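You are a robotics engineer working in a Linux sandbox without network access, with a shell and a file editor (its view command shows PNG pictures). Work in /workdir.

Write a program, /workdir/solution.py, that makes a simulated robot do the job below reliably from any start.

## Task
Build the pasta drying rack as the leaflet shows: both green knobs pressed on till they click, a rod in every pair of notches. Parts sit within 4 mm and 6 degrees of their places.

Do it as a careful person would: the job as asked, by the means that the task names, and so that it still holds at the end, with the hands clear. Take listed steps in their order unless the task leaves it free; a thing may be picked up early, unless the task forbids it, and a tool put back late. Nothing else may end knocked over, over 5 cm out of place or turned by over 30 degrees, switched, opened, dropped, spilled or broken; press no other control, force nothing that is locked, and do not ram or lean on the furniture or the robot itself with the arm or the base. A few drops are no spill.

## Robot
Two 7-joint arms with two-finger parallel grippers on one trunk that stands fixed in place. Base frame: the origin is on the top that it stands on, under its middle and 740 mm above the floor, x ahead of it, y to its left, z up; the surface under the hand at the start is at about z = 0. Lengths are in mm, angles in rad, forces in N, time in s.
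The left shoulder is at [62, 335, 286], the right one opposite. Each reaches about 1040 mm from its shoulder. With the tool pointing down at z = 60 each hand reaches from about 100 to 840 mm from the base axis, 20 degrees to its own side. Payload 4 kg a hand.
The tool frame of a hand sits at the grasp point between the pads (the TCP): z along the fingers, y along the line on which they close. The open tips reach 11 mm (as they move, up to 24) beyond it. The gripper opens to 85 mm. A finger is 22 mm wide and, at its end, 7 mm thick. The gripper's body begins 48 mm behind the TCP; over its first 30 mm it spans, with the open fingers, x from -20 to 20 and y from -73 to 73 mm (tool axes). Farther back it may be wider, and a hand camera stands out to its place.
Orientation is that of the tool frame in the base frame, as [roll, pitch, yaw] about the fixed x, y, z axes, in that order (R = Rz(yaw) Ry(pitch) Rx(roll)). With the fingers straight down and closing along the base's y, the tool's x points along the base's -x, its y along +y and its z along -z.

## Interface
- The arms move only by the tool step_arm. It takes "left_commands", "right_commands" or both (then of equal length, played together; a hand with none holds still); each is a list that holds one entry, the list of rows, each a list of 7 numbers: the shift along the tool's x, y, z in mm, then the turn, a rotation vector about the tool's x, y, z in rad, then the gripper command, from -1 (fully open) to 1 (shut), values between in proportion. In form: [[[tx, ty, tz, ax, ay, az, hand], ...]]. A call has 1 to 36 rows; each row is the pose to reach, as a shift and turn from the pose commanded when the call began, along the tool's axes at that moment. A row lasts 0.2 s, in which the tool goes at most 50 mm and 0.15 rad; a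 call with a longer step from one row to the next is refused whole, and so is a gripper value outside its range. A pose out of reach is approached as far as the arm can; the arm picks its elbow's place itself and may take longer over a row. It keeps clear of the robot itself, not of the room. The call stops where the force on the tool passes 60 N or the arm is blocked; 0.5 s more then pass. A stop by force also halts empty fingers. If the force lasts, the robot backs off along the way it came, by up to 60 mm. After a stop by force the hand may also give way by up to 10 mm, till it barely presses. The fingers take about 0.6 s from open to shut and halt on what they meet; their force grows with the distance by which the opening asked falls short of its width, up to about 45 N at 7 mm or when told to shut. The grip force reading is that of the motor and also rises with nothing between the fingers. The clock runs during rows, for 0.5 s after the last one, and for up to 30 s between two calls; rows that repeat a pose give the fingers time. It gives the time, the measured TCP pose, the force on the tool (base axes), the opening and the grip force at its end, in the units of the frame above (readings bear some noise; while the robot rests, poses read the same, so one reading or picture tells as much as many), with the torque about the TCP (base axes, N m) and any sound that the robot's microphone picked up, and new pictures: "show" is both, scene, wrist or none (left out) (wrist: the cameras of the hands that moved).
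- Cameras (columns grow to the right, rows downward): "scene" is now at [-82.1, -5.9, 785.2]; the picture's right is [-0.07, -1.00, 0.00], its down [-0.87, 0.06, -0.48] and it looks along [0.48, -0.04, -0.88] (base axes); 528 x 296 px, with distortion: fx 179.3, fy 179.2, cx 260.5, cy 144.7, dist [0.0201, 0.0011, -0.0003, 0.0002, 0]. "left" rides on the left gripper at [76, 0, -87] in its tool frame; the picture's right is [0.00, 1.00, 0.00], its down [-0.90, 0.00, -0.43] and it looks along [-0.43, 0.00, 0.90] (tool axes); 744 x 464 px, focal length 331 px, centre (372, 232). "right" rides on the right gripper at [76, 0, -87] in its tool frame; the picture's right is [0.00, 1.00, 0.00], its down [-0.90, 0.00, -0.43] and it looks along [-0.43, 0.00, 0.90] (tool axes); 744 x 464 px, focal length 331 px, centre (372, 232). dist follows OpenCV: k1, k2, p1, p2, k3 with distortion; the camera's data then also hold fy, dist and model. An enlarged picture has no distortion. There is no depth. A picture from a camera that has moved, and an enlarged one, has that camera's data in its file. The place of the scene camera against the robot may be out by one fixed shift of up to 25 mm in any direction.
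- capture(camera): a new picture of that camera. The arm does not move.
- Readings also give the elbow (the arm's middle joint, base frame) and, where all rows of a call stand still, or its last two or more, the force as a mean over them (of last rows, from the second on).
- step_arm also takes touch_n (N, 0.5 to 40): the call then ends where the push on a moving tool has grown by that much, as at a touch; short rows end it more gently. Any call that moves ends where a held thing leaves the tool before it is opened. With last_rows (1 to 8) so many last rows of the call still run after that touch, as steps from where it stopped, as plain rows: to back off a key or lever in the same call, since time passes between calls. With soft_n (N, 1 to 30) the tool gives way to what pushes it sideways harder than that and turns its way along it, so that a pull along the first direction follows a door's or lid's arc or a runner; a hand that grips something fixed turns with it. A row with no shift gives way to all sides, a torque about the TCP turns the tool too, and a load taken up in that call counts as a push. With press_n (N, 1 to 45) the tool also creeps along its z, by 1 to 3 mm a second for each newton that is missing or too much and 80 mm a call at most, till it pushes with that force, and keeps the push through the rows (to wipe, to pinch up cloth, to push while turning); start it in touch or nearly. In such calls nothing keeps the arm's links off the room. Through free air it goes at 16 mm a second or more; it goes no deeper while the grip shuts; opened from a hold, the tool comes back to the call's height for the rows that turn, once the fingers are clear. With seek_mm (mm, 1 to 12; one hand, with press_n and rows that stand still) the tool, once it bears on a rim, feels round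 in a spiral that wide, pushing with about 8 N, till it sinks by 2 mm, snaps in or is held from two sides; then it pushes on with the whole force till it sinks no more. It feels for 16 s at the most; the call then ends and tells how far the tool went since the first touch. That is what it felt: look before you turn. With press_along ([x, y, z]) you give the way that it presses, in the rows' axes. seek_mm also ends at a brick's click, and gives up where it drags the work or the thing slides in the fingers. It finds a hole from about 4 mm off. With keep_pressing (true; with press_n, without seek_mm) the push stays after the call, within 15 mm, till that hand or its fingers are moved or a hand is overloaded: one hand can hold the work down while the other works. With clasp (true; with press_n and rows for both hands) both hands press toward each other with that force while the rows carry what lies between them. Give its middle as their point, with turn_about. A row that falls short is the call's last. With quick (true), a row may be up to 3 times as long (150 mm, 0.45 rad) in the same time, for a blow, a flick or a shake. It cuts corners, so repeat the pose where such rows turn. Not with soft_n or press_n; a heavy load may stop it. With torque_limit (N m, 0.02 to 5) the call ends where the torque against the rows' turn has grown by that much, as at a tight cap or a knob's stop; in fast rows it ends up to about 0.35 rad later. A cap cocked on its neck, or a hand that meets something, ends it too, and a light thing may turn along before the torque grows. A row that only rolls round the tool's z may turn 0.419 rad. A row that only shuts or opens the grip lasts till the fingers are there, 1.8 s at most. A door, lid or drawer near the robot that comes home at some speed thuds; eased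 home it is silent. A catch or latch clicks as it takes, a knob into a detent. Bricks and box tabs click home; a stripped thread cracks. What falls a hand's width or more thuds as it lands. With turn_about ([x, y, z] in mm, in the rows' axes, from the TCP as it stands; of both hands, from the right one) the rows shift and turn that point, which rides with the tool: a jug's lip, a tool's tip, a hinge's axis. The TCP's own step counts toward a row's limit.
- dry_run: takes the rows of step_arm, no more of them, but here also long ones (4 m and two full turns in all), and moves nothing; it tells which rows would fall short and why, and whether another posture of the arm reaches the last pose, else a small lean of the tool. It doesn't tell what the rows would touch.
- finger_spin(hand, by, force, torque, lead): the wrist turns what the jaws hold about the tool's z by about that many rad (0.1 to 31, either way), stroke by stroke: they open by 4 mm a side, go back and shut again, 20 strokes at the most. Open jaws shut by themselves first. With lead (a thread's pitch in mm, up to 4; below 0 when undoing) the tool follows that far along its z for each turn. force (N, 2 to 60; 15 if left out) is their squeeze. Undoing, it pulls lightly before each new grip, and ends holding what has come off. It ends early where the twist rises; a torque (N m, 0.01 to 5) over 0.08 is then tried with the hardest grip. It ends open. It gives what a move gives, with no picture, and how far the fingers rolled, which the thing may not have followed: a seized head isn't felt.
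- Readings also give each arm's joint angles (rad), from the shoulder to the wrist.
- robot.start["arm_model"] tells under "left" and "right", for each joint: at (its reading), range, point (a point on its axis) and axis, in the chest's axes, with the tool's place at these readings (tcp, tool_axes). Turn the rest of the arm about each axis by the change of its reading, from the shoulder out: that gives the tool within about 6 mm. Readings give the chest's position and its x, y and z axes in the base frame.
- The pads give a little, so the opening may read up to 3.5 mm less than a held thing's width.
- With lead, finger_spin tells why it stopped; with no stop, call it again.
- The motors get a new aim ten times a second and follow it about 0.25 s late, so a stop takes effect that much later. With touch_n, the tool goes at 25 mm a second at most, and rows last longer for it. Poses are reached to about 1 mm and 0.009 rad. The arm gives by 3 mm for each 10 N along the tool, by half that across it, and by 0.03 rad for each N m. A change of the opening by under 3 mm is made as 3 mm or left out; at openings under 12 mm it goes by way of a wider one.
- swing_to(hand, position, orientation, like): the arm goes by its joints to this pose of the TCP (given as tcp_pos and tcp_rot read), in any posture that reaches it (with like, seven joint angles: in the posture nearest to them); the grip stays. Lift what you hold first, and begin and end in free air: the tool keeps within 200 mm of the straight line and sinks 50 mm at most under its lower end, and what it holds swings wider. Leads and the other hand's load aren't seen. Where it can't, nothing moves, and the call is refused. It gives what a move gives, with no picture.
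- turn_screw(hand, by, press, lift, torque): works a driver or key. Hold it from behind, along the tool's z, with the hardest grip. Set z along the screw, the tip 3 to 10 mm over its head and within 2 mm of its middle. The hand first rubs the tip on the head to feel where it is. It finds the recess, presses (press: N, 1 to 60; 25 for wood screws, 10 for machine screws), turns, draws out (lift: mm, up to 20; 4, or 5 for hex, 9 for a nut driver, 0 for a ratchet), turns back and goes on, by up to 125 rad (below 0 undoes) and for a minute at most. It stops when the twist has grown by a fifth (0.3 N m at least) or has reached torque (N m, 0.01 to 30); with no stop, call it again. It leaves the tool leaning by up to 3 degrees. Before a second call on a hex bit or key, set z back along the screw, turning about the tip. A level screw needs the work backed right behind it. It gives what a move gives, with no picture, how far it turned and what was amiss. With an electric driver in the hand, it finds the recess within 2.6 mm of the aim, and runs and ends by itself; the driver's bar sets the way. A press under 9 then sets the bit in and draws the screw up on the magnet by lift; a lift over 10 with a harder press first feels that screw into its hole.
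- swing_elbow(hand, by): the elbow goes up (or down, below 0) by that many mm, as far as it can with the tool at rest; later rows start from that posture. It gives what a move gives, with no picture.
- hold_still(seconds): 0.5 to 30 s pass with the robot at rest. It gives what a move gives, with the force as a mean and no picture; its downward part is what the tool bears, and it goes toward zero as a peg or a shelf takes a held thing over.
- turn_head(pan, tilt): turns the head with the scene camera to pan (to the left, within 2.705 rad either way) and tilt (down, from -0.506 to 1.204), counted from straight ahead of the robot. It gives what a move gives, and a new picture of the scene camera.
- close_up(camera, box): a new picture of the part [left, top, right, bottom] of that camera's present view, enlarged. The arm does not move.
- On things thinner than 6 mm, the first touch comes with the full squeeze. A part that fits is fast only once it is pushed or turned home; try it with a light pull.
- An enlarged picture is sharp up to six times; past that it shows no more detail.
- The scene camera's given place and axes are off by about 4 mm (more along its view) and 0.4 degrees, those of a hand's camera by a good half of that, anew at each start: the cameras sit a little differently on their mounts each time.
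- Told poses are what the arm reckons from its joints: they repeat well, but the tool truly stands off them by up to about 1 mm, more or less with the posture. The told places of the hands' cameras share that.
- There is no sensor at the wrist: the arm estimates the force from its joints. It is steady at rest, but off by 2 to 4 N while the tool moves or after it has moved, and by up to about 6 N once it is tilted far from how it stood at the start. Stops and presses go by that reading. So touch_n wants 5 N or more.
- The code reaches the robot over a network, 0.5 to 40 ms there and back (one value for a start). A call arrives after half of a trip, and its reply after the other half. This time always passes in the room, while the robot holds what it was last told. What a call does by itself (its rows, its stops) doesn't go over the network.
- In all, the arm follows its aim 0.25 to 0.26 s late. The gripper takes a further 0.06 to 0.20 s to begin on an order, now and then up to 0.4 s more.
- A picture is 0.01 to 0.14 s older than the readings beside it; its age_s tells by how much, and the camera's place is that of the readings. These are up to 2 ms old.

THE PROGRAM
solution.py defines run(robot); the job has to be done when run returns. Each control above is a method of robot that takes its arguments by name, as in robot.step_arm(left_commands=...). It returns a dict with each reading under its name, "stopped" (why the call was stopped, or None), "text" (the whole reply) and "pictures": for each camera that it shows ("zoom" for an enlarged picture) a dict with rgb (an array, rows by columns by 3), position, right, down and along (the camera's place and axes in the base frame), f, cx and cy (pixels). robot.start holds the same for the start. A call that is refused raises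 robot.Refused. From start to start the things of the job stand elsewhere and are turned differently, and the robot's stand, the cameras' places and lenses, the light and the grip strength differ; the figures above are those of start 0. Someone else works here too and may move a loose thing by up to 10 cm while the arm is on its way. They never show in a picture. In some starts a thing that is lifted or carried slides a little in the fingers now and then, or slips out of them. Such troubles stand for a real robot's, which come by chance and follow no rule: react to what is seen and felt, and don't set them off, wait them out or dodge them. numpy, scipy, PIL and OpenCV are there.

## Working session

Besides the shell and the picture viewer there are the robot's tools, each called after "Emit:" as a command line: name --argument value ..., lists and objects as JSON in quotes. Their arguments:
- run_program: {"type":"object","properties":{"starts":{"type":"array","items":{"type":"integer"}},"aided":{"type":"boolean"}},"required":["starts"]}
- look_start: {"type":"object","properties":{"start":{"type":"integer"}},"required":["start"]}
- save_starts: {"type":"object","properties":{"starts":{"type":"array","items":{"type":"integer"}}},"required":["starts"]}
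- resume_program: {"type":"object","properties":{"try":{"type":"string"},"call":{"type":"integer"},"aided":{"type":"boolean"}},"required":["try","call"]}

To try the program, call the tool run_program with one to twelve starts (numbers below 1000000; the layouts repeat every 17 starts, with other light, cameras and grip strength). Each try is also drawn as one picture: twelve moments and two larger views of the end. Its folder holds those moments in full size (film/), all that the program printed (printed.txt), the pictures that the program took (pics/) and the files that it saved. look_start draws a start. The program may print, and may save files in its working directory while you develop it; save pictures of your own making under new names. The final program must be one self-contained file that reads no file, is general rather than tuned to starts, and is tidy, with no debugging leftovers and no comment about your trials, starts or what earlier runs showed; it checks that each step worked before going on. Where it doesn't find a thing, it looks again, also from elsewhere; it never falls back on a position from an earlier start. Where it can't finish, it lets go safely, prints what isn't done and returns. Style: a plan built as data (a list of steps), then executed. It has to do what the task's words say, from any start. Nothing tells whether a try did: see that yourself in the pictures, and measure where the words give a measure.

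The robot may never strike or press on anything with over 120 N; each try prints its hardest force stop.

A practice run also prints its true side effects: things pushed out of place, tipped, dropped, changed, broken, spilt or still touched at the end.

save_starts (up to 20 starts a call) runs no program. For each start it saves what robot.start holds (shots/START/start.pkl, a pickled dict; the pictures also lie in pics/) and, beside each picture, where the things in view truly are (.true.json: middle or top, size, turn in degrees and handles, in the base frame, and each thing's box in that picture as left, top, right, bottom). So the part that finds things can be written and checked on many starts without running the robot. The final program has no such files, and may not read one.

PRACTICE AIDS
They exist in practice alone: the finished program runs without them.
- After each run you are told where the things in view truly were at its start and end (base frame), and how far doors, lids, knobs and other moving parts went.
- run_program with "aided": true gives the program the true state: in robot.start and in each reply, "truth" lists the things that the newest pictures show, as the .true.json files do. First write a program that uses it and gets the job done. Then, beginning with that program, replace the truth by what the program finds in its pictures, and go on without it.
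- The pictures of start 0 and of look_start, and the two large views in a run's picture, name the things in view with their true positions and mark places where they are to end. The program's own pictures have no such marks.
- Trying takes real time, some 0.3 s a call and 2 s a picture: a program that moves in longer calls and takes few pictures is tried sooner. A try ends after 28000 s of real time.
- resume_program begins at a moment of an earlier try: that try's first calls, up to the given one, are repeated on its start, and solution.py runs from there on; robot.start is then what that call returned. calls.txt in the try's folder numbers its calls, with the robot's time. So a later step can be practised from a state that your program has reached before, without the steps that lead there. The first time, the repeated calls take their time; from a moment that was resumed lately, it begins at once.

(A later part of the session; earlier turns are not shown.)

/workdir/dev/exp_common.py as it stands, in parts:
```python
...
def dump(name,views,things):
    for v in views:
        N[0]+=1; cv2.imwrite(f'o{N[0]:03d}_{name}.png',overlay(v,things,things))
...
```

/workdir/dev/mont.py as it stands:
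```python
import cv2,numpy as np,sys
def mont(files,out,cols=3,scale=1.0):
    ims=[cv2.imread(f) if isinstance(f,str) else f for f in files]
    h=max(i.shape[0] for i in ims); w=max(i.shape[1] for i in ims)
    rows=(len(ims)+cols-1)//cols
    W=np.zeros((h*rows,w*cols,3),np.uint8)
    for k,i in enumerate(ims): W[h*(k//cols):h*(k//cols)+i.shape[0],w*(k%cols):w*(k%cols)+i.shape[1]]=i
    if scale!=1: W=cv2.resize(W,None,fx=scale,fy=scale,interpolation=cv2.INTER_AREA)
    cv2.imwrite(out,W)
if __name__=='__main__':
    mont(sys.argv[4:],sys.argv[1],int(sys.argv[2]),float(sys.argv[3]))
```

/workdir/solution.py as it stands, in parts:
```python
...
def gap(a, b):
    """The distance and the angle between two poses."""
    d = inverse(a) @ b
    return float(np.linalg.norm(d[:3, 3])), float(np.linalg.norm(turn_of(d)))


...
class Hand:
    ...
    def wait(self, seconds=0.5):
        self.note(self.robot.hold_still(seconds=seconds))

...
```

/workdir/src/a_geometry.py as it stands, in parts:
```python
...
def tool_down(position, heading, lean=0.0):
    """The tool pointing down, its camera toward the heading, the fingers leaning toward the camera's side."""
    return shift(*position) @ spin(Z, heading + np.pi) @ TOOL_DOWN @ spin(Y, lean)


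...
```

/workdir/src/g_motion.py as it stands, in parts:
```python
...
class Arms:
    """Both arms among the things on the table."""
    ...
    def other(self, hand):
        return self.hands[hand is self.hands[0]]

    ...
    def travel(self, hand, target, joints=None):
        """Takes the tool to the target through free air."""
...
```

```bash
cd /workdir && cat src/f_hand.py src/g_motion.py; cat dev/lib.py dev/exp_common.py
```

```text
# ----------------------------------------------------------------------------
# One arm with its gripper and camera
# ----------------------------------------------------------------------------

FULL_OPENING = 85.0


class Hand:
    """Moves one arm in base-frame poses and takes pictures with its camera."""

    def __init__(self, robot, name, readings):
        self.robot, self.name, self.readings = robot, name, readings
        chest = pose(readings["chest position"], np.array(readings["chest axes"], float).T)
        self.arm = Kinematics(readings["arm_model"][name], chest)
        self.side = np.sign(self.arm.shoulder[1])
        self.aim = self.pose
        self.opening = min(self.width, FULL_OPENING)
        self.correction = np.eye(4)
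        self.table = table_tint(readings["pictures"][name]["rgb"])
        self.held, self.grip = None, None
        self.heard = ""

    @property
    def pose(self):
        turn = Rotation.from_euler("xyz", self.readings[self.name + "_tcp_rot"]).as_matrix()
        return pose(self.readings[self.name + "_tcp_pos"], turn)

    @property
    def joints(self):
        return np.array(self.readings[self.name + "_joint angles"], float)

    @property
    def width(self):
        return float(self.readings[self.name + "_width"])

    @property
    def force(self):
        return np.array(self.readings[self.name + "_force"], float)

    def note(self, reply, aim=None):
        """Keeps the readings of a reply; returns why the call stopped, if it did."""
        self.readings.update({key: value for key, value in reply.items() if key != "pictures"})
        self.heard += reply["text"]
        if aim is not None:
            distance, angle = gap(aim, self.pose)
            self.aim = self.pose if reply["stopped"] or distance > 2.5 or angle > 0.02 else aim
        return reply["stopped"]

    def is_at(self, target):
        distance, angle = gap(target, self.pose)
        return distance < 4 and angle < 0.03

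    def row(self, target):
        change = inverse(self.aim) @ target
        return [*change[:3, 3].tolist(), *turn_of(change).tolist(), 1 - 2 * self.opening / FULL_OPENING]

    def play(self, rows, aim, **options):
        return self.note(self.robot.step_arm(**{self.name + "_commands": [rows]}, **options), aim)

    def follow(self, poses, **options):
        """Moves through the poses, a row for each; returns why it stopped, if it did."""
        poses = list(poses)
        while poses:
            rows, last = [], self.aim
            while poses and len(rows) < 34 and gap(self.aim, last)[1] < 2.6:
                distance, angle = gap(last, poses[0])
                share = 1 / max(distance / 48, angle / 0.145, 1)
                last = poses.pop(0) if share == 1 else blend(last, poses[0], share)
                rows.append(self.row(last))
            stopped = self.play(rows, last, **options)
            if stopped or not self.is_at(last):
                return stopped
        return None

    def go(self, target, speed=40.0, rest=0, **options):
        """A straight move, at speed mm a row; returns why it stopped, if it did."""
        distance, angle = gap(self.aim, target)
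        count = int(max(distance / speed, angle / 0.12)) + 1
        return self.follow([blend(self.aim, target, k / count) for k in range(1, count + 1)] + [target] * rest, **options)

    def swing(self, target, joints):
        angles = Rotation.from_matrix(target[:3, :3]).as_euler("xyz")
        return self.note(self.robot.swing_to(hand=self.name, position=target[:3, 3].tolist(),
                                             orientation=angles.tolist(), like=joints.tolist()), target)

    def set_opening(self, opening):
        self.opening = opening
        return self.go(self.aim, rest=2)

    def press(self, force, direction, rows=5, **options):
        """Creeps along a base-frame direction till it pushes with this force."""
        along = (self.aim[:3, :3].T @ direction).tolist()
        stopped = self.play([self.row(self.aim)] * rows, None, press_n=force, press_along=along, **options)
        self.aim = self.pose
        return stopped

    def wait(self, seconds=0.5):
        self.note(self.robot.hold_still(seconds=seconds))

    def look(self):
        """A picture taken at rest."""
        self.wait()
        return self.view(self.robot.capture(camera=self.name)["pictures"][self.name])

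    def view(self, picture):
        view = View(picture, self.width, self.table, self.correction)
        view.table = np.r_[self.table[:2], table_brightness(picture["rgb"], self.table)]
        return view

    def zoom(self, view, points, margin=8.0):
        """An enlarged picture of these points, with a margin in mm; None if they are out of the picture."""
        points = np.atleast_2d(points)
        pixels = view.project(points)
        if not view.inside(pixels.mean(axis=0), -10):
            return None
        pad = margin * view.focal / view.depth(points).min()
        share = np.clip(((np.ptp(pixels, axis=0) + 2 * pad) / view.size).max(), 1 / 5, 0.8)
        half = view.size * share / 2
        centre = np.clip((pixels.min(axis=0) + pixels.max(axis=0)) / 2, half, view.size - half)
        box = np.r_[centre - half, centre + half]
        zoomed = View(self.robot.close_up(camera=self.name, box=box.tolist())["pictures"]["zoom"],
                      self.width, view.table, self.correction)
        zoomed.table = view.table + [0, 0, exposure_step(view, zoomed, box)]
        return zoomed
# ----------------------------------------------------------------------------
# Moving without touching anything
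# ----------------------------------------------------------------------------

TRAVEL_MARGIN = 25.0
SWIVELS = np.array([0.0, -0.45, 0.45])
TRUNK = np.r_[np.linspace((0, 0, 0, 48), (0, 0, 180, 48), 7), np.linspace((-15, 0, 220, 48), (-82, 0, 785, 70), 10)]


def hand_spheres(width):
    """Spheres (x, y, z, radius) round the fingers, the gripper, its camera and the wrist, in the tool frame."""
    half, tip = width / 2, fingertip(width)
    finger = np.concatenate(
        [np.linspace((x, half + 3.5, tip - 3.5, 3.5), (x, half + 3.5, tip - 35, 3.5), 5) for x in (-7.5, 0, 7.5)]
        + [np.linspace((x, half + 9.5, tip - 11, 5), (x, half + 9.5, tip - 41, 5), 4) for x in (-3.5, 3.5)]
        + [np.linspace((x, half + 20, tip - 51, 14), (x, 58, -76, 16), 4) for x in (-4, 4)]
        + [[(x, half + y, tip, 0) for x in (-11, 11) for y in (0, 7)], [(0, 14, -68, 21), (0, 34, -78, 22)]])
    body = np.concatenate([np.linspace((0, 0, -110, 42), (0, 0, -275, 48), 6), [(0, 0, -WRIST_TO_TCP, 60)],
                           [(-40, 0, -96, 21), (-40, 0, -112, 21), (58, 0, -104, 19), (76, 0, -99, 20), (88, 0, -101, 20)],
                           np.linspace((56, -28, -151, 26), (56, 28, -151, 26), 3)])
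    return np.r_[finger, finger * [1, -1, 1, 1], body]


def part_spheres(shape):
    """Spheres along the longest axis of a part."""
    low, high = shape.bounds
    half = (high - low) / 2
    radius = np.linalg.norm(np.sort(half)[:2])
    along = np.eye(3)[half.argmax()] * max(half.max() - 0.6 * radius, 0)
    count = int(half.max() / 7) + 1
    return np.c_[np.linspace(low + half - along, low + half + along, count), np.full(count, radius)]


def carried(tools, spheres):
    """The spheres, given in the tool frame, at each of the tool poses."""
    centres = spheres[:, :3] @ tools[:, :3, :3].transpose(0, 2, 1) + tools[:, None, :3, 3]
    return np.concatenate([centres, np.broadcast_to(spheres[:, 3:], (*centres.shape[:2], 1))], axis=2)


def link_spheres(points):
    """Spheres round the upper arm and the forearm, from each posture's joint points."""
    shoulder, elbow, wrist = (np.c_[points[:, j], np.full(len(points), r)] for j, r in ((1, 60), (3, 58), (5, 50)))
    return np.stack([*np.linspace(shoulder, elbow, 7)[2:], *np.linspace(elbow, wrist, 6)[1:-1]], axis=1)


def stand_spheres(hand):
    """Spheres round the fixed stand of an arm and its shoulder."""
    x, y, z = hand.arm.shoulder
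    return np.r_[np.linspace((x, y, 0, 54), (x, y, z - 90, 54), 7), [(x, y, z - 15, 82)]]


def clearance(spheres, things, balls=None):
    """For each set of spheres, its least distance from the things and from other spheres."""
    centres = spheres[..., :3].reshape(-1, 3)
    least = np.full(len(centres), np.inf)
    for thing in things:
        least = np.minimum(least, thing.shape.distance(apply(inverse(thing.pose), centres)))
    if balls is not None:
        least = np.minimum(least, (cdist(centres, balls[:, :3]) - balls[:, 3]).min(axis=1))
    return (least.reshape(spheres.shape[:-1]) - spheres[..., 3]).min(axis=-1)


def lowest(spheres):
    return (spheres[..., 2] - spheres[..., 3]).min(axis=-1)


class Arms:
    """Both arms among the things on the table."""

    def __init__(self, robot):
        readings = dict(robot.start)
        self.hands = [Hand(robot, name, readings) for name in HANDS]
        self.things = [Thing("unseen", np.eye(4)), Thing("wall", np.eye(4))]
        self.stands = np.concatenate([TRUNK] + [stand_spheres(hand) for hand in self.hands])
        self.random = np.random.default_rng(0)

    def other(self, hand):
        return self.hands[hand is self.hands[0]]

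    def obstacles(self, *ignored):
        return [thing for thing in self.things if thing not in ignored]

    def load(self, hand):
        """Spheres round the hand and what it holds, in the tool frame."""
        spheres = hand_spheres(hand.width if hand.held else hand.opening)
        return np.r_[spheres, carried(hand.grip[None], part_spheres(hand.held.shape))[0]] if hand.held else spheres

    def room(self, hand, joints):
        """How far the arm and its load are, in each posture, from the table, the things and the rest of the robot."""
        other, things = self.other(hand), self.obstacles(hand.held)
        tools, points, _ = other.arm.forward(other.joints[None])
        rest = np.r_[link_spheres(points)[0], carried(tools, self.load(other)[-16:])[0], carried(tools, np.array([[0, 0, -40, 80]]))[0]]
        tools, points, _ = hand.arm.forward(joints)
        load = carried(tools, self.load(hand))
        return np.min([clearance(load, things, np.r_[rest, self.stands]), lowest(load) - BOARD_TOP,
                       clearance(link_spheres(points), things, np.r_[rest, TRUNK, stand_spheres(other)])], axis=0)

    def postures(self, hand, paths):
        """For each short path of tool poses: the best posture at its start, and a cost (infinite without one)."""
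        count, length = paths.shape[:2]
        paths, swivels = np.repeat(paths, len(SWIVELS), axis=0), np.tile(SWIVELS, count)
        first, slack = hand.arm.solve(paths[:, 0], swivels)
        joints = first.copy()
        for k in range(length):
            alive = np.flatnonzero(slack > 0.06)
            if len(alive):
                joints[alive], reached = hand.arm.polish(paths[alive, k], joints[alive], rounds=4)
                links = link_spheres(hand.arm.forward(joints[alive])[1])
                free = clearance(links, self.obstacles(hand.held), np.r_[TRUNK, stand_spheres(self.other(hand))]) > 20
                slack[alive] = np.where(reached & free, np.minimum(slack[alive], hand.arm.slack(joints[alive])), -1)
        cost = np.where(slack > 0.06, 8 * np.maximum(0.35 - slack, 0) + 1.5 * np.abs(swivels), np.inf).reshape(count, -1)
        best = cost.argmin(axis=1)
        return first.reshape(count, -1, 7)[np.arange(count), best], cost.min(axis=1)

    def between(self, hand, start, end, speed, turn_speed):
        """Postures on the line between two postures, so many mm and rad of the tool apart at most."""
        tools = hand.arm.forward(np.linspace(start, end, 9))[0]
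        steps = np.array([gap(a, b) for a, b in zip(tools, tools[1:])]) / [speed, turn_speed]
        return np.linspace(start, end, int(8 * steps.max()) + 2)

    def detours(self, hand, ends):
        """Free postures above the two ends and scattered round the way between them."""
        lifts = [(share, (0, 0, height)) for share in (0, 1) for height in (50, 110, 170, 230, 290, 350)]
        scattered = zip(self.random.uniform(-0.3, 1.3, 200).clip(0, 1), self.random.uniform((-170, -170, 0), (170, 170, 330), (200, 3)))
        shares, moves = (np.array(column) for column in zip(*lifts, *scattered))
        joints = ends[0] + shares[:, None] * (ends[1] - ends[0])
        tools = hand.arm.forward(joints)[0]
        tools[:, :3, 3] += moves
        tools[-100:, :3, :3] = Rotation.from_rotvec(self.random.normal(0, 0.2, (100, 3))).as_matrix() @ tools[-100:, :3, :3]
        joints, reached = hand.arm.polish(tools, joints)
        joints = joints[reached & (hand.arm.slack(joints) > 0.08) & (tools[:, 2, 3] < 620)]
        return joints[self.room(hand, joints) > TRAVEL_MARGIN] if len(joints) else joints

    def route(self, hand, goal):
        """Postures that lead from the present one to the goal, clear of everything; None if none are found."""
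        ends = np.array([hand.joints, goal])
        end_points, end_room = hand.arm.forward(ends)[0][:, :3, 3], self.room(hand, ends)
        allowed = np.minimum(0.7 * end_room, end_room - 3)

        def free(start, end):
            joints = self.between(hand, start, end, 15, 0.07)
            travelled = cdist(hand.arm.forward(joints)[0][:, :3, 3], end_points)
            wanted = np.minimum((allowed + 0.15 * np.maximum(travelled - 15, 0)).min(axis=1), TRAVEL_MARGIN)
            return (self.room(hand, joints) >= wanted).all()

        if free(*ends):
            return ends
        nodes = np.r_[ends, self.detours(hand, ends)]
        points = hand.arm.forward(nodes)[0][:, :3, 3]
        cost, cleared = cdist(points, points) / 200 + cdist(nodes, nodes) + 0.8, set()
        for _ in range(250):
            previous = dijkstra(cost, indices=1, return_predecessors=True)[1]
            if previous[0] < 0:
                return None
            path = [0]
            while path[-1] != 1:
                path.append(previous[path[-1]])
            for a, b in zip(path, path[1:]):
                if (a, b) not in cleared and not free(nodes[a], nodes[b]):
                    cost[a, b] = cost[b, a] = 0
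                    break
                cleared.add((a, b))
            else:
                return nodes[path]
        return None

    def travel(self, hand, target, joints=None):
        """Takes the tool to the target through free air."""
        if joints is None:
            (joints,), (cost,) = self.postures(hand, target[None, None])
            if not np.isfinite(cost):
                raise Trouble("a pose is out of reach")
        route = self.route(hand, joints)
        if route is None:
            raise Trouble("there is no free way")
        for start, end in zip(route, route[1:]):
            tools = hand.arm.forward(self.between(hand, start, end, 40, 0.125))[0]
            if end is route[-1] or np.array_equal(end, route[-1]):
                tools[-1] = target
            stopped = hand.follow(tools[1:])
            DEBUG(hand, start, end, tools[-1], stopped)
            if stopped:
                raise Trouble("a move was stopped")
            if not hand.is_at(tools[-1]) or np.abs(hand.joints - end).max() > 1.2:
                hand.swing(tools[-1], end)
                DEBUG(hand, start, end, tools[-1], 'swung')

    def park(self, hand):
        spot = tool_down((130, 670 * hand.side, 400), 0.6 * hand.side)
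        if not hand.is_at(spot):
            self.travel(hand, spot)
import glob, pickle, time, sys, json, os
for _f in sorted(glob.glob('/workdir/src/[a-y]_*.py')): exec(compile(open(_f).read(),_f,'exec'))
np.set_printoptions(precision=3,suppress=True,linewidth=200)
sys.path.insert(0,'/workdir/dev')
from mont import mont
def overlay(view,things,others=(),gain=1.0):
    im=np.clip(view.image[:,:,::-1]*gain,0,255).astype('u1').copy()
    for t in things:
      for tr in trace(view,t.shape,t.pose,[o for o in others if o is not t]):
        for p,o in zip(tr.pixels,tr.outline): cv2.circle(im,(int(p[0]*16),int(p[1]*16)),14,(0,255,0) if o else (255,255,0),-1,shift=4)
    return im
def show(T): return f'{np.round(T[:3,3],2)} rpy{np.round(np.degrees(Rotation.from_matrix(T[:3,:3]).as_euler("xyz")),2)}'
def showfit(f): return f'{show(f.pose)} sup {f.support:.2f} ev {f.evidence:.0f} fill {f.fill:.2f} len {f.length:.0f} spread {f.spread}'
def loadpic(path):
    p=json.load(open(path[:-4]+'.json')); p['rgb']=cv2.imread(path)[:,:,::-1].copy(); return p
import pickle,time
np.set_printoptions(precision=3,suppress=True,linewidth=200)
def overlay(view,things,others=(),gain=1.0):
    im=np.clip(view.image[:,:,::-1]*gain,0,255).astype('u1').copy()
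    for t in things:
      for tr in trace(view,t.shape,t.pose,[o for o in others if o is not t]):
        for p,o in zip(tr.pixels,tr.outline): cv2.circle(im,(int(p[0]*16),int(p[1]*16)),14,(0,255,0) if o else (255,255,0),-1,shift=4)
    return im
def show(T): return f'{np.round(T[:3,3],2)} rpy{np.round(np.degrees(Rotation.from_matrix(T[:3,:3]).as_euler("xyz")),2)}'
def showfit(f): return f'{show(f.pose)} sup {f.support:.2f} ev {f.evidence:.0f} fill {f.fill:.2f} len {f.length:.0f} spread {f.spread}'
N=[0]
def dump(name,views,things):
    for v in views:
        N[0]+=1; cv2.imwrite(f'o{N[0]:03d}_{name}.png',overlay(v,things,things))
def sw(h,T,s=0):
    ss=np.array([s,s+.3,s-.3,s+.6,s-.6]); q,sl=h.arm.solve(np.array([T]*5),ss); k=np.argmax(np.minimum(sl,.3)-.1*np.abs(ss-s)); r=h.swing(T,q[k]); 
    if r or sl[k]<0: print('swing',r,sl)
def state(h,tag,st=None):
    extra=[l for l in h.readings['text'].split('\n') if not l.startswith(('left_','right_','time','chest','head','left joints','right joints'))]
    print(f'{tag}: t={h.readings["time"]} stop={st} {show(h.pose)} F={h.force} M={h.readings[h.name+"_moment"]} w={h.width} gf={h.readings[h.name+"_grip_force"]} {extra}')
def rel(a,b): return show(inverse(a)@b)
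def setup(robot):
    rd=dict(robot.start)
    if len(rd.get('pictures',{}))<3:
        rd=dict(pickle.load(open('/workdir/shots/0/start.pkl','rb')))
    r=robot.hold_still(seconds=.5); rd.update({k:v for k,v in r.items() if k!='pictures'})
    L=Hand(robot,'left',rd); R=Hand(robot,'right',rd)
    L.correction=pose((.5,-.43,-2.6),(.0013,0,.002))
    return L,R
```

```bash
cd /workdir && cat dev/t4.py dev/t3.py; ls shots/0 shots/0/pics; cat shots/0/pics/000_scene.true.json | head -c 2500; python3 dev/mont.py pics/m_scenes.png 3 1.0 shots/0/pics/000_scene.png shots/3/pics/000_scene.png shots/10/pics/000_scene.png shots/12/pics/000_scene.png shots/15/pics/000_scene.png shots/16/pics/000_scene.png
```

```text
exec(open('/workdir/dev/lib.py').read())
class FR: pass
r=FR(); r.start=pickle.load(open('/workdir/shots/0/start.pkl','rb'))
A=Arms(r)
V=[(300,560,380,1.57,0),(410,350,370,1.57,0),(400,330,380,0,0),(250,130,380,1.0,0),(400,90,370,-1.57,0)]
xs,ys=np.meshgrid(np.arange(-40,620,5.),np.arange(750,-750,-5.),indexing='ij'); pts=np.c_[xs.ravel(),ys.ravel(),xs.ravel()*0+14]
cnt=np.zeros(len(pts)); ims=[]
for h in A.hands:
    for x,y,z,hd,ln in V:
        T=tool_down((x,y*h.side,z),hd*h.side,ln)
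        q,c=A.postures(h,T[None,None]); print(h.name,(x,y,z,hd),q[0],c,A.room(h,q))
        C=T@CAMERA_MOUNT
        v=View(dict(right=C[:3,0],down=C[:3,1],along=C[:3,2],position=C[:3,3],f=331,cx=372,cy=232,rgb=np.zeros((464,744,3))),24,np.zeros(3))
        s=v.sees(pts)
        d=unit(pts-C[:3,3])
        for b in A.stands:
            t=(b[:3]-C[:3,3]); al=d@t; s&=~((t@t-al**2<b[3]**2)&(al>0))
        cnt+=s
im=cv2.applyColorMap(np.uint8(cnt.reshape(xs.shape)[::-1]*42),cv2.COLORMAP_JET); im=cv2.resize(im,None,fx=4,fy=4,interpolation=0)
for x in range(0,700,100):
    for y in range(-700,800,100):
        p=(int((750-y)/5*4),int((620-x)/5*4)); cv2.putText(im,str(int(cnt.reshape(xs.shape)[min((x+40)//5,131),(750-y)//5])),p,0,.5,(255,255,255),1)
cv2.imwrite('/workdir/pics/m.png',im)
exec(open('/workdir/dev/lib.py').read())
def P(v,pts): return np.int32(np.round(v.project(np.array(pts,float))))
ims=[]
for f in ['runs/006_start0/pics/030_left.png','runs/007_start0/pics/003_left.png','start0/pics/000_left.png','runs/003_start0/pics/005_left.png','runs/003_start0/pics/010_left.png','runs/002_start0/pics/020_left.png']:
    if not os.path.exists(f): 
        f=sorted(glob.glob('runs/007_start0/pics/*_left.png'))[-3]
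    p=loadpic(f); v=View(p,24,table_tint(p['rgb']),pose((.5,-.43,-2.6),(.0013,0,.002)))
    im=np.ascontiguousarray(p['rgb'][:,:,::-1])
    q=np.array([(535,-293,0),(535,127,0),(669,127,265),(669,-293,265)],float)
    for a,b in zip(q,np.roll(q,-1,0)):
        pts=a+(b-a)*np.linspace(0,1,60)[:,None]
        for c in P(v,pts[v.depth(pts)>20]): cv2.circle(im,tuple(map(int,c)),1,(0,0,255),-1)
    a=np.linspace(0,6.28,40)
    for cx,cy,r,zs in [(0,0,45,(0,60,120,200)),(60,330,50,(0,80,160)),(60,-330,50,(0,80,160))]:
        for z in zs:
            pts=np.c_[cx+r*np.cos(a),cy+r*np.sin(a),a*0+z]
            for c in P(v,pts[v.depth(pts)>20]): cv2.circle(im,tuple(map(int,c)),1,(0,255,0),-1)
    cv2.imwrite(f'pics/t{len(ims)}.png',im); ims.append(f'pics/t{len(ims)}.png')
shots/0:
pics
start.pkl

shots/0/pics:
000_left.json
000_left.png
000_left.true.json
000_right.json
000_right.png
000_right.true.json
000_scene.json
000_scene.png
000_scene.true.json
{"time_s": 0.0, "things": [{"name": "marble rack base", "centre": [307.0, -72.0, 26.0], "size": [270.0, 130.0, 52.0], "yaw": -85.0, "tilt": 0, "foot_top_z": [0.0, 52.0], "box": [239, 136, 300, 169]}, {"name": "rack post", "centre": [436.0, 384.0, 133.0], "size": [24.0, 24.0, 249.0], "yaw": -85.0, "tilt": 0, "foot_top_z": [8.0, 257.0], "box": [150, 101, 179, 136]}, {"name": "notched arm", "centre": [204.0, 275.0, 21.0], "size": [22.0, 256.0, 26.0], "yaw": -154.0, "tilt": 0, "foot_top_z": [8.0, 34.0], "box": [162, 160, 221, 193]}, {"name": "rack post", "centre": [443.0, 310.0, 133.0], "size": [24.0, 24.0, 249.0], "yaw": -85.0, "tilt": 0, "foot_top_z": [8.0, 257.0], "box": [170, 99, 194, 134]}, {"name": "notched arm", "centre": [290.0, 276.0, 21.0], "size": [22.0, 256.0, 26.0], "yaw": 5.0, "tilt": 0, "foot_top_z": [8.0, 34.0], "box":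 [165, 152, 223, 166]}, {"name": "tie bar", "centre": [347.0, 281.0, 14.0], "size": [240.0, 22.0, 12.0], "yaw": -85.0, "tilt": 0, "foot_top_z": [8.0, 20.0], "box": [170, 143, 221, 155]}, {"name": "drying rod", "centre": [235.0, -394.0, 26.0], "size": [12.0, 12.0, 270.0], "yaw": 180.0, "tilt": 90, "foot_top_z": [19.0, 33.0], "box": [310, 157, 363, 164]}, {"name": "drying rod", "centre": [275.0, -394.0, 26.0], "size": [12.0, 12.0, 270.0], "yaw": 180.0, "tilt": 90, "foot_top_z": [19.0, 33.0], "box": [309, 149, 366, 155]}, {"name": "drying rod", "centre": [315.0, -394.0, 26.0], "size": [12.0, 12.0, 270.0], "yaw": 180.0, "tilt": 90, "foot_top_z": [19.0, 33.0], "box": [307, 142, 363, 148]}, {"name": "drying rod", "centre": [355.0, -394.0, 26.0], "size": [12.0, 12.0, 270.0], "yaw": 180.0, "tilt": 90, "foot_top_z": [19.0, 33.0], "box": [305, 135, 361, 141]}, {"name": "drying rod", "centre": [395.0, -394.0, 26.0], "size": [12.0, 12.0, 270.0], "yaw": 180.0, "tilt": 90, "foot_top_z": [19.0, 33.0], "box": [304, 128, 358, 133]}, {"name": "drying rod", "centre": [435.0, -394.0, 26.0], "size": [12.0, 12.0, 270.0], "yaw": 180.0, "tilt": 90, "foot_top_z": [19.0, 33.0], "box": [302, 122, 356, 127]}, {"name": "green knob", "centre": [467.0, 38.0, 13.0], "size": [25.0, 25.0, 26.0], "yaw": 34.0, "tilt": 0, "foot_top_z": [0.0, 26.0], "box": [243, 123, 247, 128]}, {"name": "green knob", "centre": [498.0, 186.0, 21.0], "size": [25.0, 25.0, 26.0], "yaw": 74.0, "tilt": 0, "foot_top_z": [8.0, 34.0], "box": [213, 119, 219, 124]}, {"name": "drying rack leaflet", "centre": [631.0, -83.0, 133.0], "size": [420.0, 193.0, 265.0], "yaw": -90.0, "tilt": 0, "foot_top
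```

View /workdir/pics/m_scenes.png

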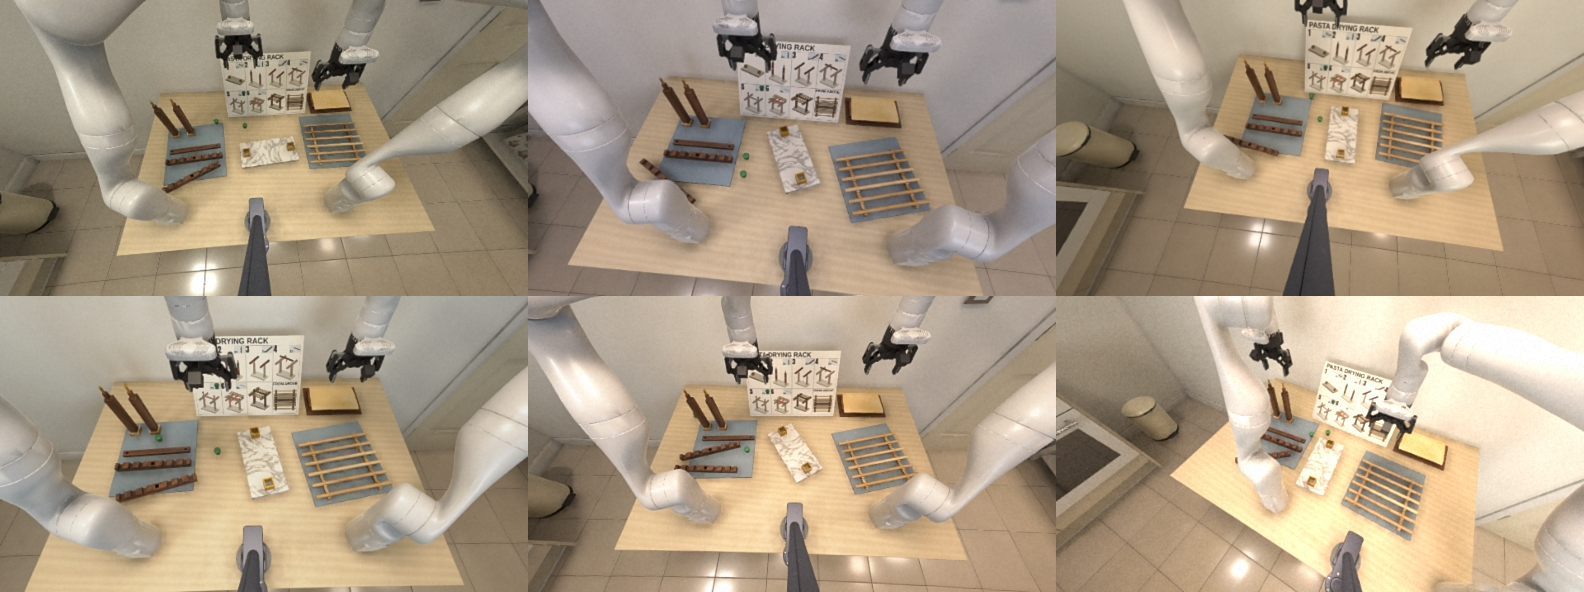

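```bash
cd /workdir && cat > dev/exp8.py <<'EOF'
def DEBUG(hand,start,end,target,stopped):
    d=np.abs(hand.joints-end)
    print(f'  {hand.name} t={hand.readings["time"]:.1f} to {target[:3,3].round()} stop={stopped} gap={np.round(gap(target,hand.pose),3)} dq={(hand.joints-end).round(2)}')
V=[(300,560,380,1.57),(410,350,370,1.57),(400,330,380,0),(250,130,380,1.0),(400,90,370,-1.57)]
def run(robot):
    t0=time.process_time()
    A=Arms(robot); out=[]
    L,R=A.hands
    for h in A.hands: h.opening=24
    for h in (R,L):
        o=A.other(h)
        try:
            if h is R: 
                A.travel(L,tool_down((300,560,380),1.57))
            for x,y,z,hd in (V if h is L else V[::-1]):
                A.travel(h,tool_down((x,y*h.side,z),hd*h.side))
                h.wait(); p=robot.capture(camera=h.name)['pictures'][h.name]
                out.append((h.name,p,h.width,h.table,h.joints,o.joints))
        except (Trouble,robot.Refused) as e: print('TROUBLE',repr(e))
    pickle.dump((out,robot.start),open('survey.pkl','wb'))
    print('cpu',time.process_time()-t0,'time',L.readings['time'])
EOF
cat src/[a-g]_*.py dev/exp_common.py dev/exp8.py > solution.py
```

```text
(no output)
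```

Emit:
run_program --starts '[0,3,10,16]'

```text
start 0: the program ran to its end; ended at 56 s after 33 calls; force stops 0; side effects: none; picture: runs/015_start0/film.png
truly, at the start (base frame, mm): marble rack base middle [307.0, -72.0, 26.0], turned -85.0 degrees; rack post middle [436.0, 384.0, 133.0], turned -85.0 degrees; notched arm middle [204.0, 275.0, 21.0], turned -154.0 degrees; rack post middle [443.0, 310.0, 133.0], turned -85.0 degrees; notched arm middle [290.0, 276.0, 21.0], turned 5.0 degrees; tie bar middle [347.0, 281.0, 14.0], turned -85.0 degrees; drying rod middle [235.0, -394.0, 26.0], turned 180.0 degrees; drying rod middle [275.0, -394.0, 26.0], turned 180.0 degrees; drying rod middle [315.0, -394.0, 26.0], turned 180.0 degrees; drying rod middle [355.0, -394.0, 26.0], turned 180.0 degrees; drying rod middle [395.0, -394.0, 26.0], turned 180.0 degrees; drying rod middle [435.0, -394.0, 26.0], turned 180.0 degrees; green knob middle [467.0, 38.0, 13.0], turned 34.0 degrees; green knob middle [498.0, 186.0, 21.0], turned 74.0 degrees; drying rack leaflet middle [631.0, -83.0, 133.0], turned -90.0 degrees; rod board middle [359.0, -394.0, 13.0], turned -90.0 degrees
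truly, at the end (base frame, mm): marble rack base middle [307.0, -72.0, 26.0], turned -85.0 degrees; rack post middle [436.0, 384.0, 133.0], turned -85.0 degrees; notched arm middle [204.0, 275.0, 21.0], turned -154.0 degrees; rack post middle [443.0, 310.0, 133.0], turned -85.0 degrees; notched arm middle [290.0, 276.0, 21.0], turned 5.0 degrees; tie bar middle [347.0, 281.0, 14.0], turned -85.0 degrees; drying rod middle [235.0, -394.0, 26.0], turned 180.0 degrees; drying rod middle [275.0, -394.0, 26.0], turned 180.0 degrees; drying rod middle [315.0, -394.0, 26.0], turned 180.0 degrees; drying rod middle [355.0, -394.0, 26.0], turned 180.0 degrees; drying rod middle [395.0, -394.0, 26.0], turned 180.0 degrees; drying rod middle [435.0, -394.0, 26.0], turned 180.0 degrees; green knob middle [467.0, 38.0, 13.0], turned 34.0 degrees; green knob middle [498.0, 186.0, 21.0], turned 74.0 degrees; drying rack leaflet middle [631.0, -83.0, 133.0], turned -90.0 degrees; rod board middle [359.0, -394.0, 13.0], turned -90.0 degrees
  left t=8.9 to [300. 560. 380.] stop=None gap=[0.911 0.006] dq=[ 0.56 -0.01  0.59  0.02 -0.02 -0.    0.02]
  right t=12.7 to [400. -90. 370.] stop=None gap=[1.044 0.005] dq=[ 0.71  0.09  1.03  0.02 -0.28  0.04  0.29]
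  right t=18.7 to [ 250. -130.  380.] stop=None gap=[0.548 0.005] dq=[ 1.31  0.72  2.22  0.02 -0.5   0.27  0.9 ]
  right t=25.0 to [ 250. -130.  380.] stop=swung gap=[0.245 0.006] dq=[ 0.04  0.    0.03 -0.    0.    0.   -0.01]
  right t=28.5 to [ 400. -330.  380.] stop=None gap=[0.436 0.005] dq=[ 0.43 -0.    0.47  0.01 -0.03  0.    0.04]
  right t=32.6 to [ 410. -350.  370.] stop=None gap=[0.361 0.004] dq=[ 0.49 -0.    0.54  0.01 -0.04  0.    0.06]
  right t=36.4 to [ 300. -560.  380.] stop=None gap=[0.64  0.003] dq=[ 0.77 -0.01  0.82  0.02 -0.03  0.    0.05]
  left t=38.1 to [300. 560. 380.] stop=None gap=[0.583 0.005] dq=[ 0.56 -0.01  0.58  0.02 -0.02 -0.    0.02]
  left t=41.2 to [410. 350. 370.] stop=None gap=[0.424 0.005] dq=[ 0.23 -0.    0.26  0.   -0.02  0.    0.02]
  left t=45.4 to [400. 330. 380.] stop=None gap=[0.616 0.004] dq=[ 0.14 -0.01  0.14  0.01 -0.   -0.    0.01]
  left t=48.8 to [250. 130. 380.] stop=None gap=[0.374 0.005] dq=[-0.53  0.   -0.47 -0.01 -0.04  0.    0.06]
  left t=54.5 to [400.  90. 370.] stop=None gap=[0.469 0.002] dq=[-0.4   0.05 -0.56 -0.01  0.15  0.01 -0.15]
cpu 0.408257148 time 55.6

start 3: the program ran to its end; ended at 48 s after 32 calls; force stops 0; side effects: none; picture: runs/015_start3/film.png
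truly, at the start (base frame, mm): marble rack base middle [347.0, 41.0, 26.0], turned -158.0 degrees; rack post middle [465.0, 486.0, 133.0], turned -90.0 degrees; notched arm middle [204.0, 473.0, 20.0], turned -30.0 degrees; rack post middle [465.0, 411.0, 133.0], turned -90.0 degrees; notched arm middle [310.0, 392.0, 21.0], turned 0.0 degrees; tie bar middle [367.0, 391.0, 14.0], turned -90.0 degrees; drying rod middle [182.0, -306.0, 26.0], turned -165.0 degrees; drying rod middle [220.0, -295.0, 26.0], turned -165.0 degrees; drying rod middle [259.0, -285.0, 26.0], turned -165.0 degrees; drying rod middle [298.0, -275.0, 26.0], turned -165.0 degrees; drying rod middle [336.0, -265.0, 26.0], turned -165.0 degrees; drying rod middle [375.0, -255.0, 26.0], turned -165.0 degrees; green knob middle [330.0, 214.0, 13.0], turned 172.0 degrees; green knob middle [257.0, 211.0, 13.0], turned 85.0 degrees; drying rack leaflet middle [630.0, 70.0, 133.0], turned -90.0 degrees; rod board middle [302.0, -274.0, 13.0], turned -75.0 degrees
truly, at the end (base frame, mm): marble rack base middle [347.0, 41.0, 26.0], turned -158.0 degrees; rack post middle [465.0, 486.0, 133.0], turned -90.0 degrees; notched arm middle [204.0, 473.0, 20.0], turned -30.0 degrees; rack post middle [465.0, 411.0, 133.0], turned -90.0 degrees; notched arm middle [310.0, 392.0, 21.0], turned 0.0 degrees; tie bar middle [367.0, 391.0, 14.0], turned -90.0 degrees; drying rod middle [182.0, -306.0, 26.0], turned -165.0 degrees; drying rod middle [220.0, -295.0, 26.0], turned -165.0 degrees; drying rod middle [259.0, -285.0, 26.0], turned -165.0 degrees; drying rod middle [298.0, -275.0, 26.0], turned -165.0 degrees; drying rod middle [336.0, -265.0, 26.0], turned -165.0 degrees; drying rod middle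 [375.0, -255.0, 26.0], turned -165.0 degrees; green knob middle [330.0, 214.0, 13.0], turned 172.0 degrees; green knob middle [257.0, 211.0, 13.0], turned 85.0 degrees; drying rack leaflet middle [630.0, 70.0, 133.0], turned -90.0 degrees
  left t=8.8 to [300. 560. 380.] stop=None gap=[0.424 0.003] dq=[ 0.18 -0.    0.19  0.01 -0.   -0.    0.01]
  right t=11.9 to [400. -90. 370.] stop=None gap=[0.872 0.008] dq=[-0.4   0.05 -0.57 -0.02  0.16  0.02 -0.16]
  right t=17.7 to [ 250. -130.  380.] stop=None gap=[0.592 0.003] dq=[-0.44 -0.   -0.38 -0.01 -0.04  0.    0.06]
  right t=21.2 to [ 400. -330.  380.] stop=None gap=[0.49  0.007] dq=[ 0.02  0.    0.03 -0.   -0.    0.01  0.01]
  right t=25.4 to [ 410. -350.  370.] stop=None gap=[0.469 0.003] dq=[ 0.12 -0.    0.13  0.   -0.01  0.    0.01]
  right t=29.1 to [ 300. -560.  380.] stop=None gap=[0.707 0.002] dq=[ 0.42 -0.01  0.44  0.01 -0.02  0.    0.02]
  left t=30.8 to [300. 560. 380.] stop=None gap=[0.539 0.005] dq=[ 0.19 -0.    0.19  0.   -0.    0.    0.01]
  left t=33.9 to [410. 350. 370.] stop=None gap=[0.86  0.007] dq=[-0.09  0.   -0.11 -0.    0.01  0.   -0.01]
  left t=38.0 to [400. 330. 380.] stop=None gap=[0.458 0.004] dq=[-0.19  0.01 -0.21 -0.01  0.02 -0.   -0.02]
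  left t=41.6 to [250. 130. 380.] stop=None gap=[1.072 0.   ] dq=[-0.64 -0.   -0.56 -0.01 -0.05  0.    0.08]
  left t=47.3 to [400.  90. 370.] stop=None gap=[0.539 0.002] dq=[-0.43  0.05 -0.6  -0.02  0.17  0.01 -0.16]
cpu 0.40723876 time 48.3

start 10: the program ran to its end; ended at 56 s after 33 calls; force stops 0; side effects: none; picture: runs/015_start10/film.png
truly, at the start (base frame, mm): marble rack base middle [269.0, -74.0, 26.0], turned 179.0 degrees; rack post middle [405.0, 326.0, 133.0], turned -92.0 degrees; notched arm middle [159.0, 324.0, 21.0], turned 170.0 degrees; rack post middle [403.0, 251.0, 133.0], turned -92.0 degrees; notched arm middle [247.0, 237.0, 21.0], turned -2.0 degrees; tie bar middle [304.0, 235.0, 14.0], turned -92.0 degrees; drying rod middle [176.0, -369.0, 26.0], turned 174.0 degrees; drying rod middle [216.0, -374.0, 26.0], turned 174.0 degrees; drying rod middle [256.0, -378.0, 26.0], turned 174.0 degrees; drying rod middle [296.0, -383.0, 26.0], turned 174.0 degrees; drying rod middle [335.0, -387.0, 26.0], turned 174.0 degrees; drying rod middle [375.0, -392.0, 26.0], turned 174.0 degrees; green knob middle [455.0, 92.0, 12.0], turned -127.0 degrees; green knob middle [331.0, 35.0, 13.0], turned -92.0 degrees; fresh pasta sheet middle [555.0, -440.0, 28.0], its own corners [[489.0, -344.0, 26.0], [490.0, -535.0, 27.0], [619.0, -531.0, 27.0], [619.0, -347.0, 27.0]], 100% lying open; rod board middle [300.0, -383.0, 13.0], turned -96.0 degrees
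truly, at the end (base frame, mm): marble rack base middle [269.0, -74.0, 26.0], turned 179.0 degrees; rack post middle [405.0, 326.0, 133.0], turned -92.0 degrees; notched arm middle [159.0, 324.0, 21.0], turned 170.0 degrees; rack post middle [403.0, 251.0, 133.0], turned -92.0 degrees; notched arm middle [247.0, 237.0, 21.0], turned -2.0 degrees; tie bar middle [304.0, 235.0, 14.0], turned -92.0 degrees; drying rod middle [176.0, -369.0, 26.0], turned 174.0 degrees; drying rod middle [216.0, -374.0, 26.0], turned 174.0 degrees; drying rod middle [256.0, -378.0, 26.0], turned 174.0 degrees; drying rod middle [296.0, -383.0, 26.0], turned 174.0 degrees; drying rod middle [335.0, -387.0, 26.0], turned 174.0 degrees; drying rod middle [375.0, -392.0, 26.0], turned 174.0 degrees; green knob middle [455.0, 92.0, 12.0], turned -127.0 degrees; green knob middle [331.0, 35.0, 13.0], turned -92.0 degrees; drying rack leaflet middle [580.0, -80.0, 133.0], turned -90.0 degrees; post board middle [297.0, 235.0, 13.0], turned -92.0 degrees
  left t=8.7 to [300. 560. 380.] stop=None gap=[0.224 0.007] dq=[ 0.78 -0.01  0.83  0.02 -0.03  0.    0.05]
  right t=13.0 to [400. -90. 370.] stop=None gap=[0.447 0.004] dq=[ 0.65  0.06  0.93  0.02 -0.25  0.03  0.26]
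  right t=19.2 to [ 250. -130.  380.] stop=None gap=[0.539 0.003] dq=[ 1.54  0.53  2.16  0.02 -0.36  0.14  0.63]
  right t=25.4 to [ 250. -130.  380.] stop=swung gap=[0.458 0.006] dq=[-0.02  0.   -0.01 -0.   -0.01  0.    0.01]
  right t=29.0 to [ 400. -330.  380.] stop=None gap=[0.51  0.003] dq=[ 0.38 -0.01  0.41  0.01 -0.02  0.    0.03]
  right t=33.2 to [ 410. -350.  370.] stop=None gap=[0.374 0.003] dq=[ 0.44 -0.    0.49  0.01 -0.04  0.    0.05]
  right t=36.9 to [ 300. -560.  380.] stop=None gap=[0.825 0.004] dq=[ 0.73 -0.01  0.77  0.02 -0.03  0.    0.04]
  left t=38.7 to [300. 560. 380.] stop=None gap=[0.447 0.004] dq=[ 0.78 -0.01  0.83  0.02 -0.03  0.    0.05]
  left t=41.8 to [410. 350. 370.] stop=None gap=[0.469 0.003] dq=[ 0.45 -0.    0.5   0.01 -0.04 -0.    0.05]
  left t=46.0 to [400. 330. 380.] stop=None gap=[0.616 0.004] dq=[ 0.34 -0.    0.36  0.01 -0.02  0.    0.02]
  left t=49.4 to [250. 130. 380.] stop=None gap=[0.424 0.005] dq=[-0.27 -0.   -0.25 -0.01 -0.02 -0.    0.03]
  left t=55.2 to [400.  90. 370.] stop=None gap=[0.224 0.003] dq=[-0.23  0.02 -0.32 -0.01  0.08  0.   -0.08]
cpu 0.42360338 time 56.2

start 16: the program ran to its end; ended at 43 s after 31 calls; force stops 0; side effects: none; picture: runs/015_start16/film.png
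truly, at the start (base frame, mm): marble rack base middle [294.0, 245.0, 26.0], turned -175.0 degrees; rack post middle [447.0, 600.0, 133.0], turned -85.0 degrees; notched arm middle [194.0, 503.0, 21.0], turned 36.0 degrees; rack post middle [454.0, 526.0, 133.0], turned -85.0 degrees; notched arm middle [301.0, 492.0, 21.0], turned 5.0 degrees; tie bar middle [358.0, 497.0, 14.0], turned -85.0 degrees; drying rod middle [195.0, -48.0, 26.0], turned 180.0 degrees; drying rod middle [235.0, -48.0, 26.0], turned 180.0 degrees; drying rod middle [275.0, -49.0, 26.0], turned 180.0 degrees; drying rod middle [315.0, -49.0, 26.0], turned 180.0 degrees; drying rod middle [355.0, -49.0, 26.0], turned 180.0 degrees; drying rod middle [395.0, -50.0, 26.0], turned 180.0 degrees; green knob middle [473.0, 301.0, 13.0], turned 125.0 degrees; green knob middle [419.0, 367.0, 21.0], turned 97.0 degrees; rod board middle [319.0, -49.0, 13.0], turned -90.0 degrees; post board middle [351.0, 496.0, 13.0], turned -85.0 degrees
truly, at the end (base frame, mm): marble rack base middle [294.0, 245.0, 26.0], turned -175.0 degrees; rack post middle [447.0, 600.0, 133.0], turned -85.0 degrees; notched arm middle [194.0, 503.0, 21.0], turned 36.0 degrees; rack post middle [454.0, 526.0, 133.0], turned -85.0 degrees; notched arm middle [301.0, 492.0, 21.0], turned 5.0 degrees; tie bar middle [358.0, 497.0, 14.0], turned -85.0 degrees; drying rod middle [195.0, -48.0, 26.0], turned 180.0 degrees; drying rod middle [235.0, -48.0, 26.0], turned 180.0 degrees; drying rod middle [275.0, -49.0, 26.0], turned 180.0 degrees; drying rod middle [315.0, -49.0, 26.0], turned 180.0 degrees; drying rod middle [355.0, -49.0, 26.0], turned 180.0 degrees; drying rod middle [395.0, -50.0, 26.0], turned 180.0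 degrees; green knob middle [473.0, 301.0, 13.0], turned 125.0 degrees; green knob middle [419.0, 367.0, 21.0], turned 97.0 degrees; drying rack leaflet middle [630.0, 220.0, 133.0], turned -90.0 degrees; rod board middle [319.0, -49.0, 13.0], turned -90.0 degrees
  left t=3.2 to [300. 560. 380.] stop=None gap=[0.3   0.004] dq=[ 0.66 -0.02  0.69  0.02 -0.02 -0.    0.03]
  right t=6.3 to [400. -90. 370.] stop=None gap=[0.332 0.003] dq=[ 0.26  0.    0.35  0.01 -0.08  0.    0.09]
  right t=12.2 to [ 250. -130.  380.] stop=None gap=[0.469 0.006] dq=[ 0.27 -0.01  0.24  0.01  0.02 -0.   -0.03]
  right t=15.9 to [ 400. -330.  380.] stop=None gap=[0.762 0.005] dq=[ 0.75  0.    0.82  0.02 -0.05  0.    0.07]
  right t=20.1 to [ 410. -350.  370.] stop=None gap=[0.424 0.002] dq=[ 0.81  0.01  0.92  0.02 -0.08  0.01  0.11]
  right t=23.3 to [ 300. -560.  380.] stop=None gap=[0.592 0.006] dq=[ 1.05  0.    1.12  0.02 -0.04  0.01  0.07]
  left t=25.1 to [300. 560. 380.] stop=None gap=[0.245 0.005] dq=[ 0.66 -0.01  0.69  0.02 -0.02 -0.    0.03]
  left t=28.2 to [410. 350. 370.] stop=None gap=[0.616 0.005] dq=[ 0.33 -0.01  0.37  0.01 -0.03 -0.    0.03]
  left t=32.5 to [400. 330. 380.] stop=None gap=[0.458 0.003] dq=[ 0.23 -0.01  0.24  0.01 -0.01 -0.    0.02]
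  left t=35.9 to [250. 130. 380.] stop=None gap=[0.583 0.008] dq=[-0.41  0.   -0.37 -0.01 -0.02  0.    0.04]
  left t=41.7 to [400.  90. 370.] stop=None gap=[0.51  0.003] dq=[-0.33  0.03 -0.46 -0.01  0.12  0.01 -0.12]
cpu 0.386409483 time 42.8
```

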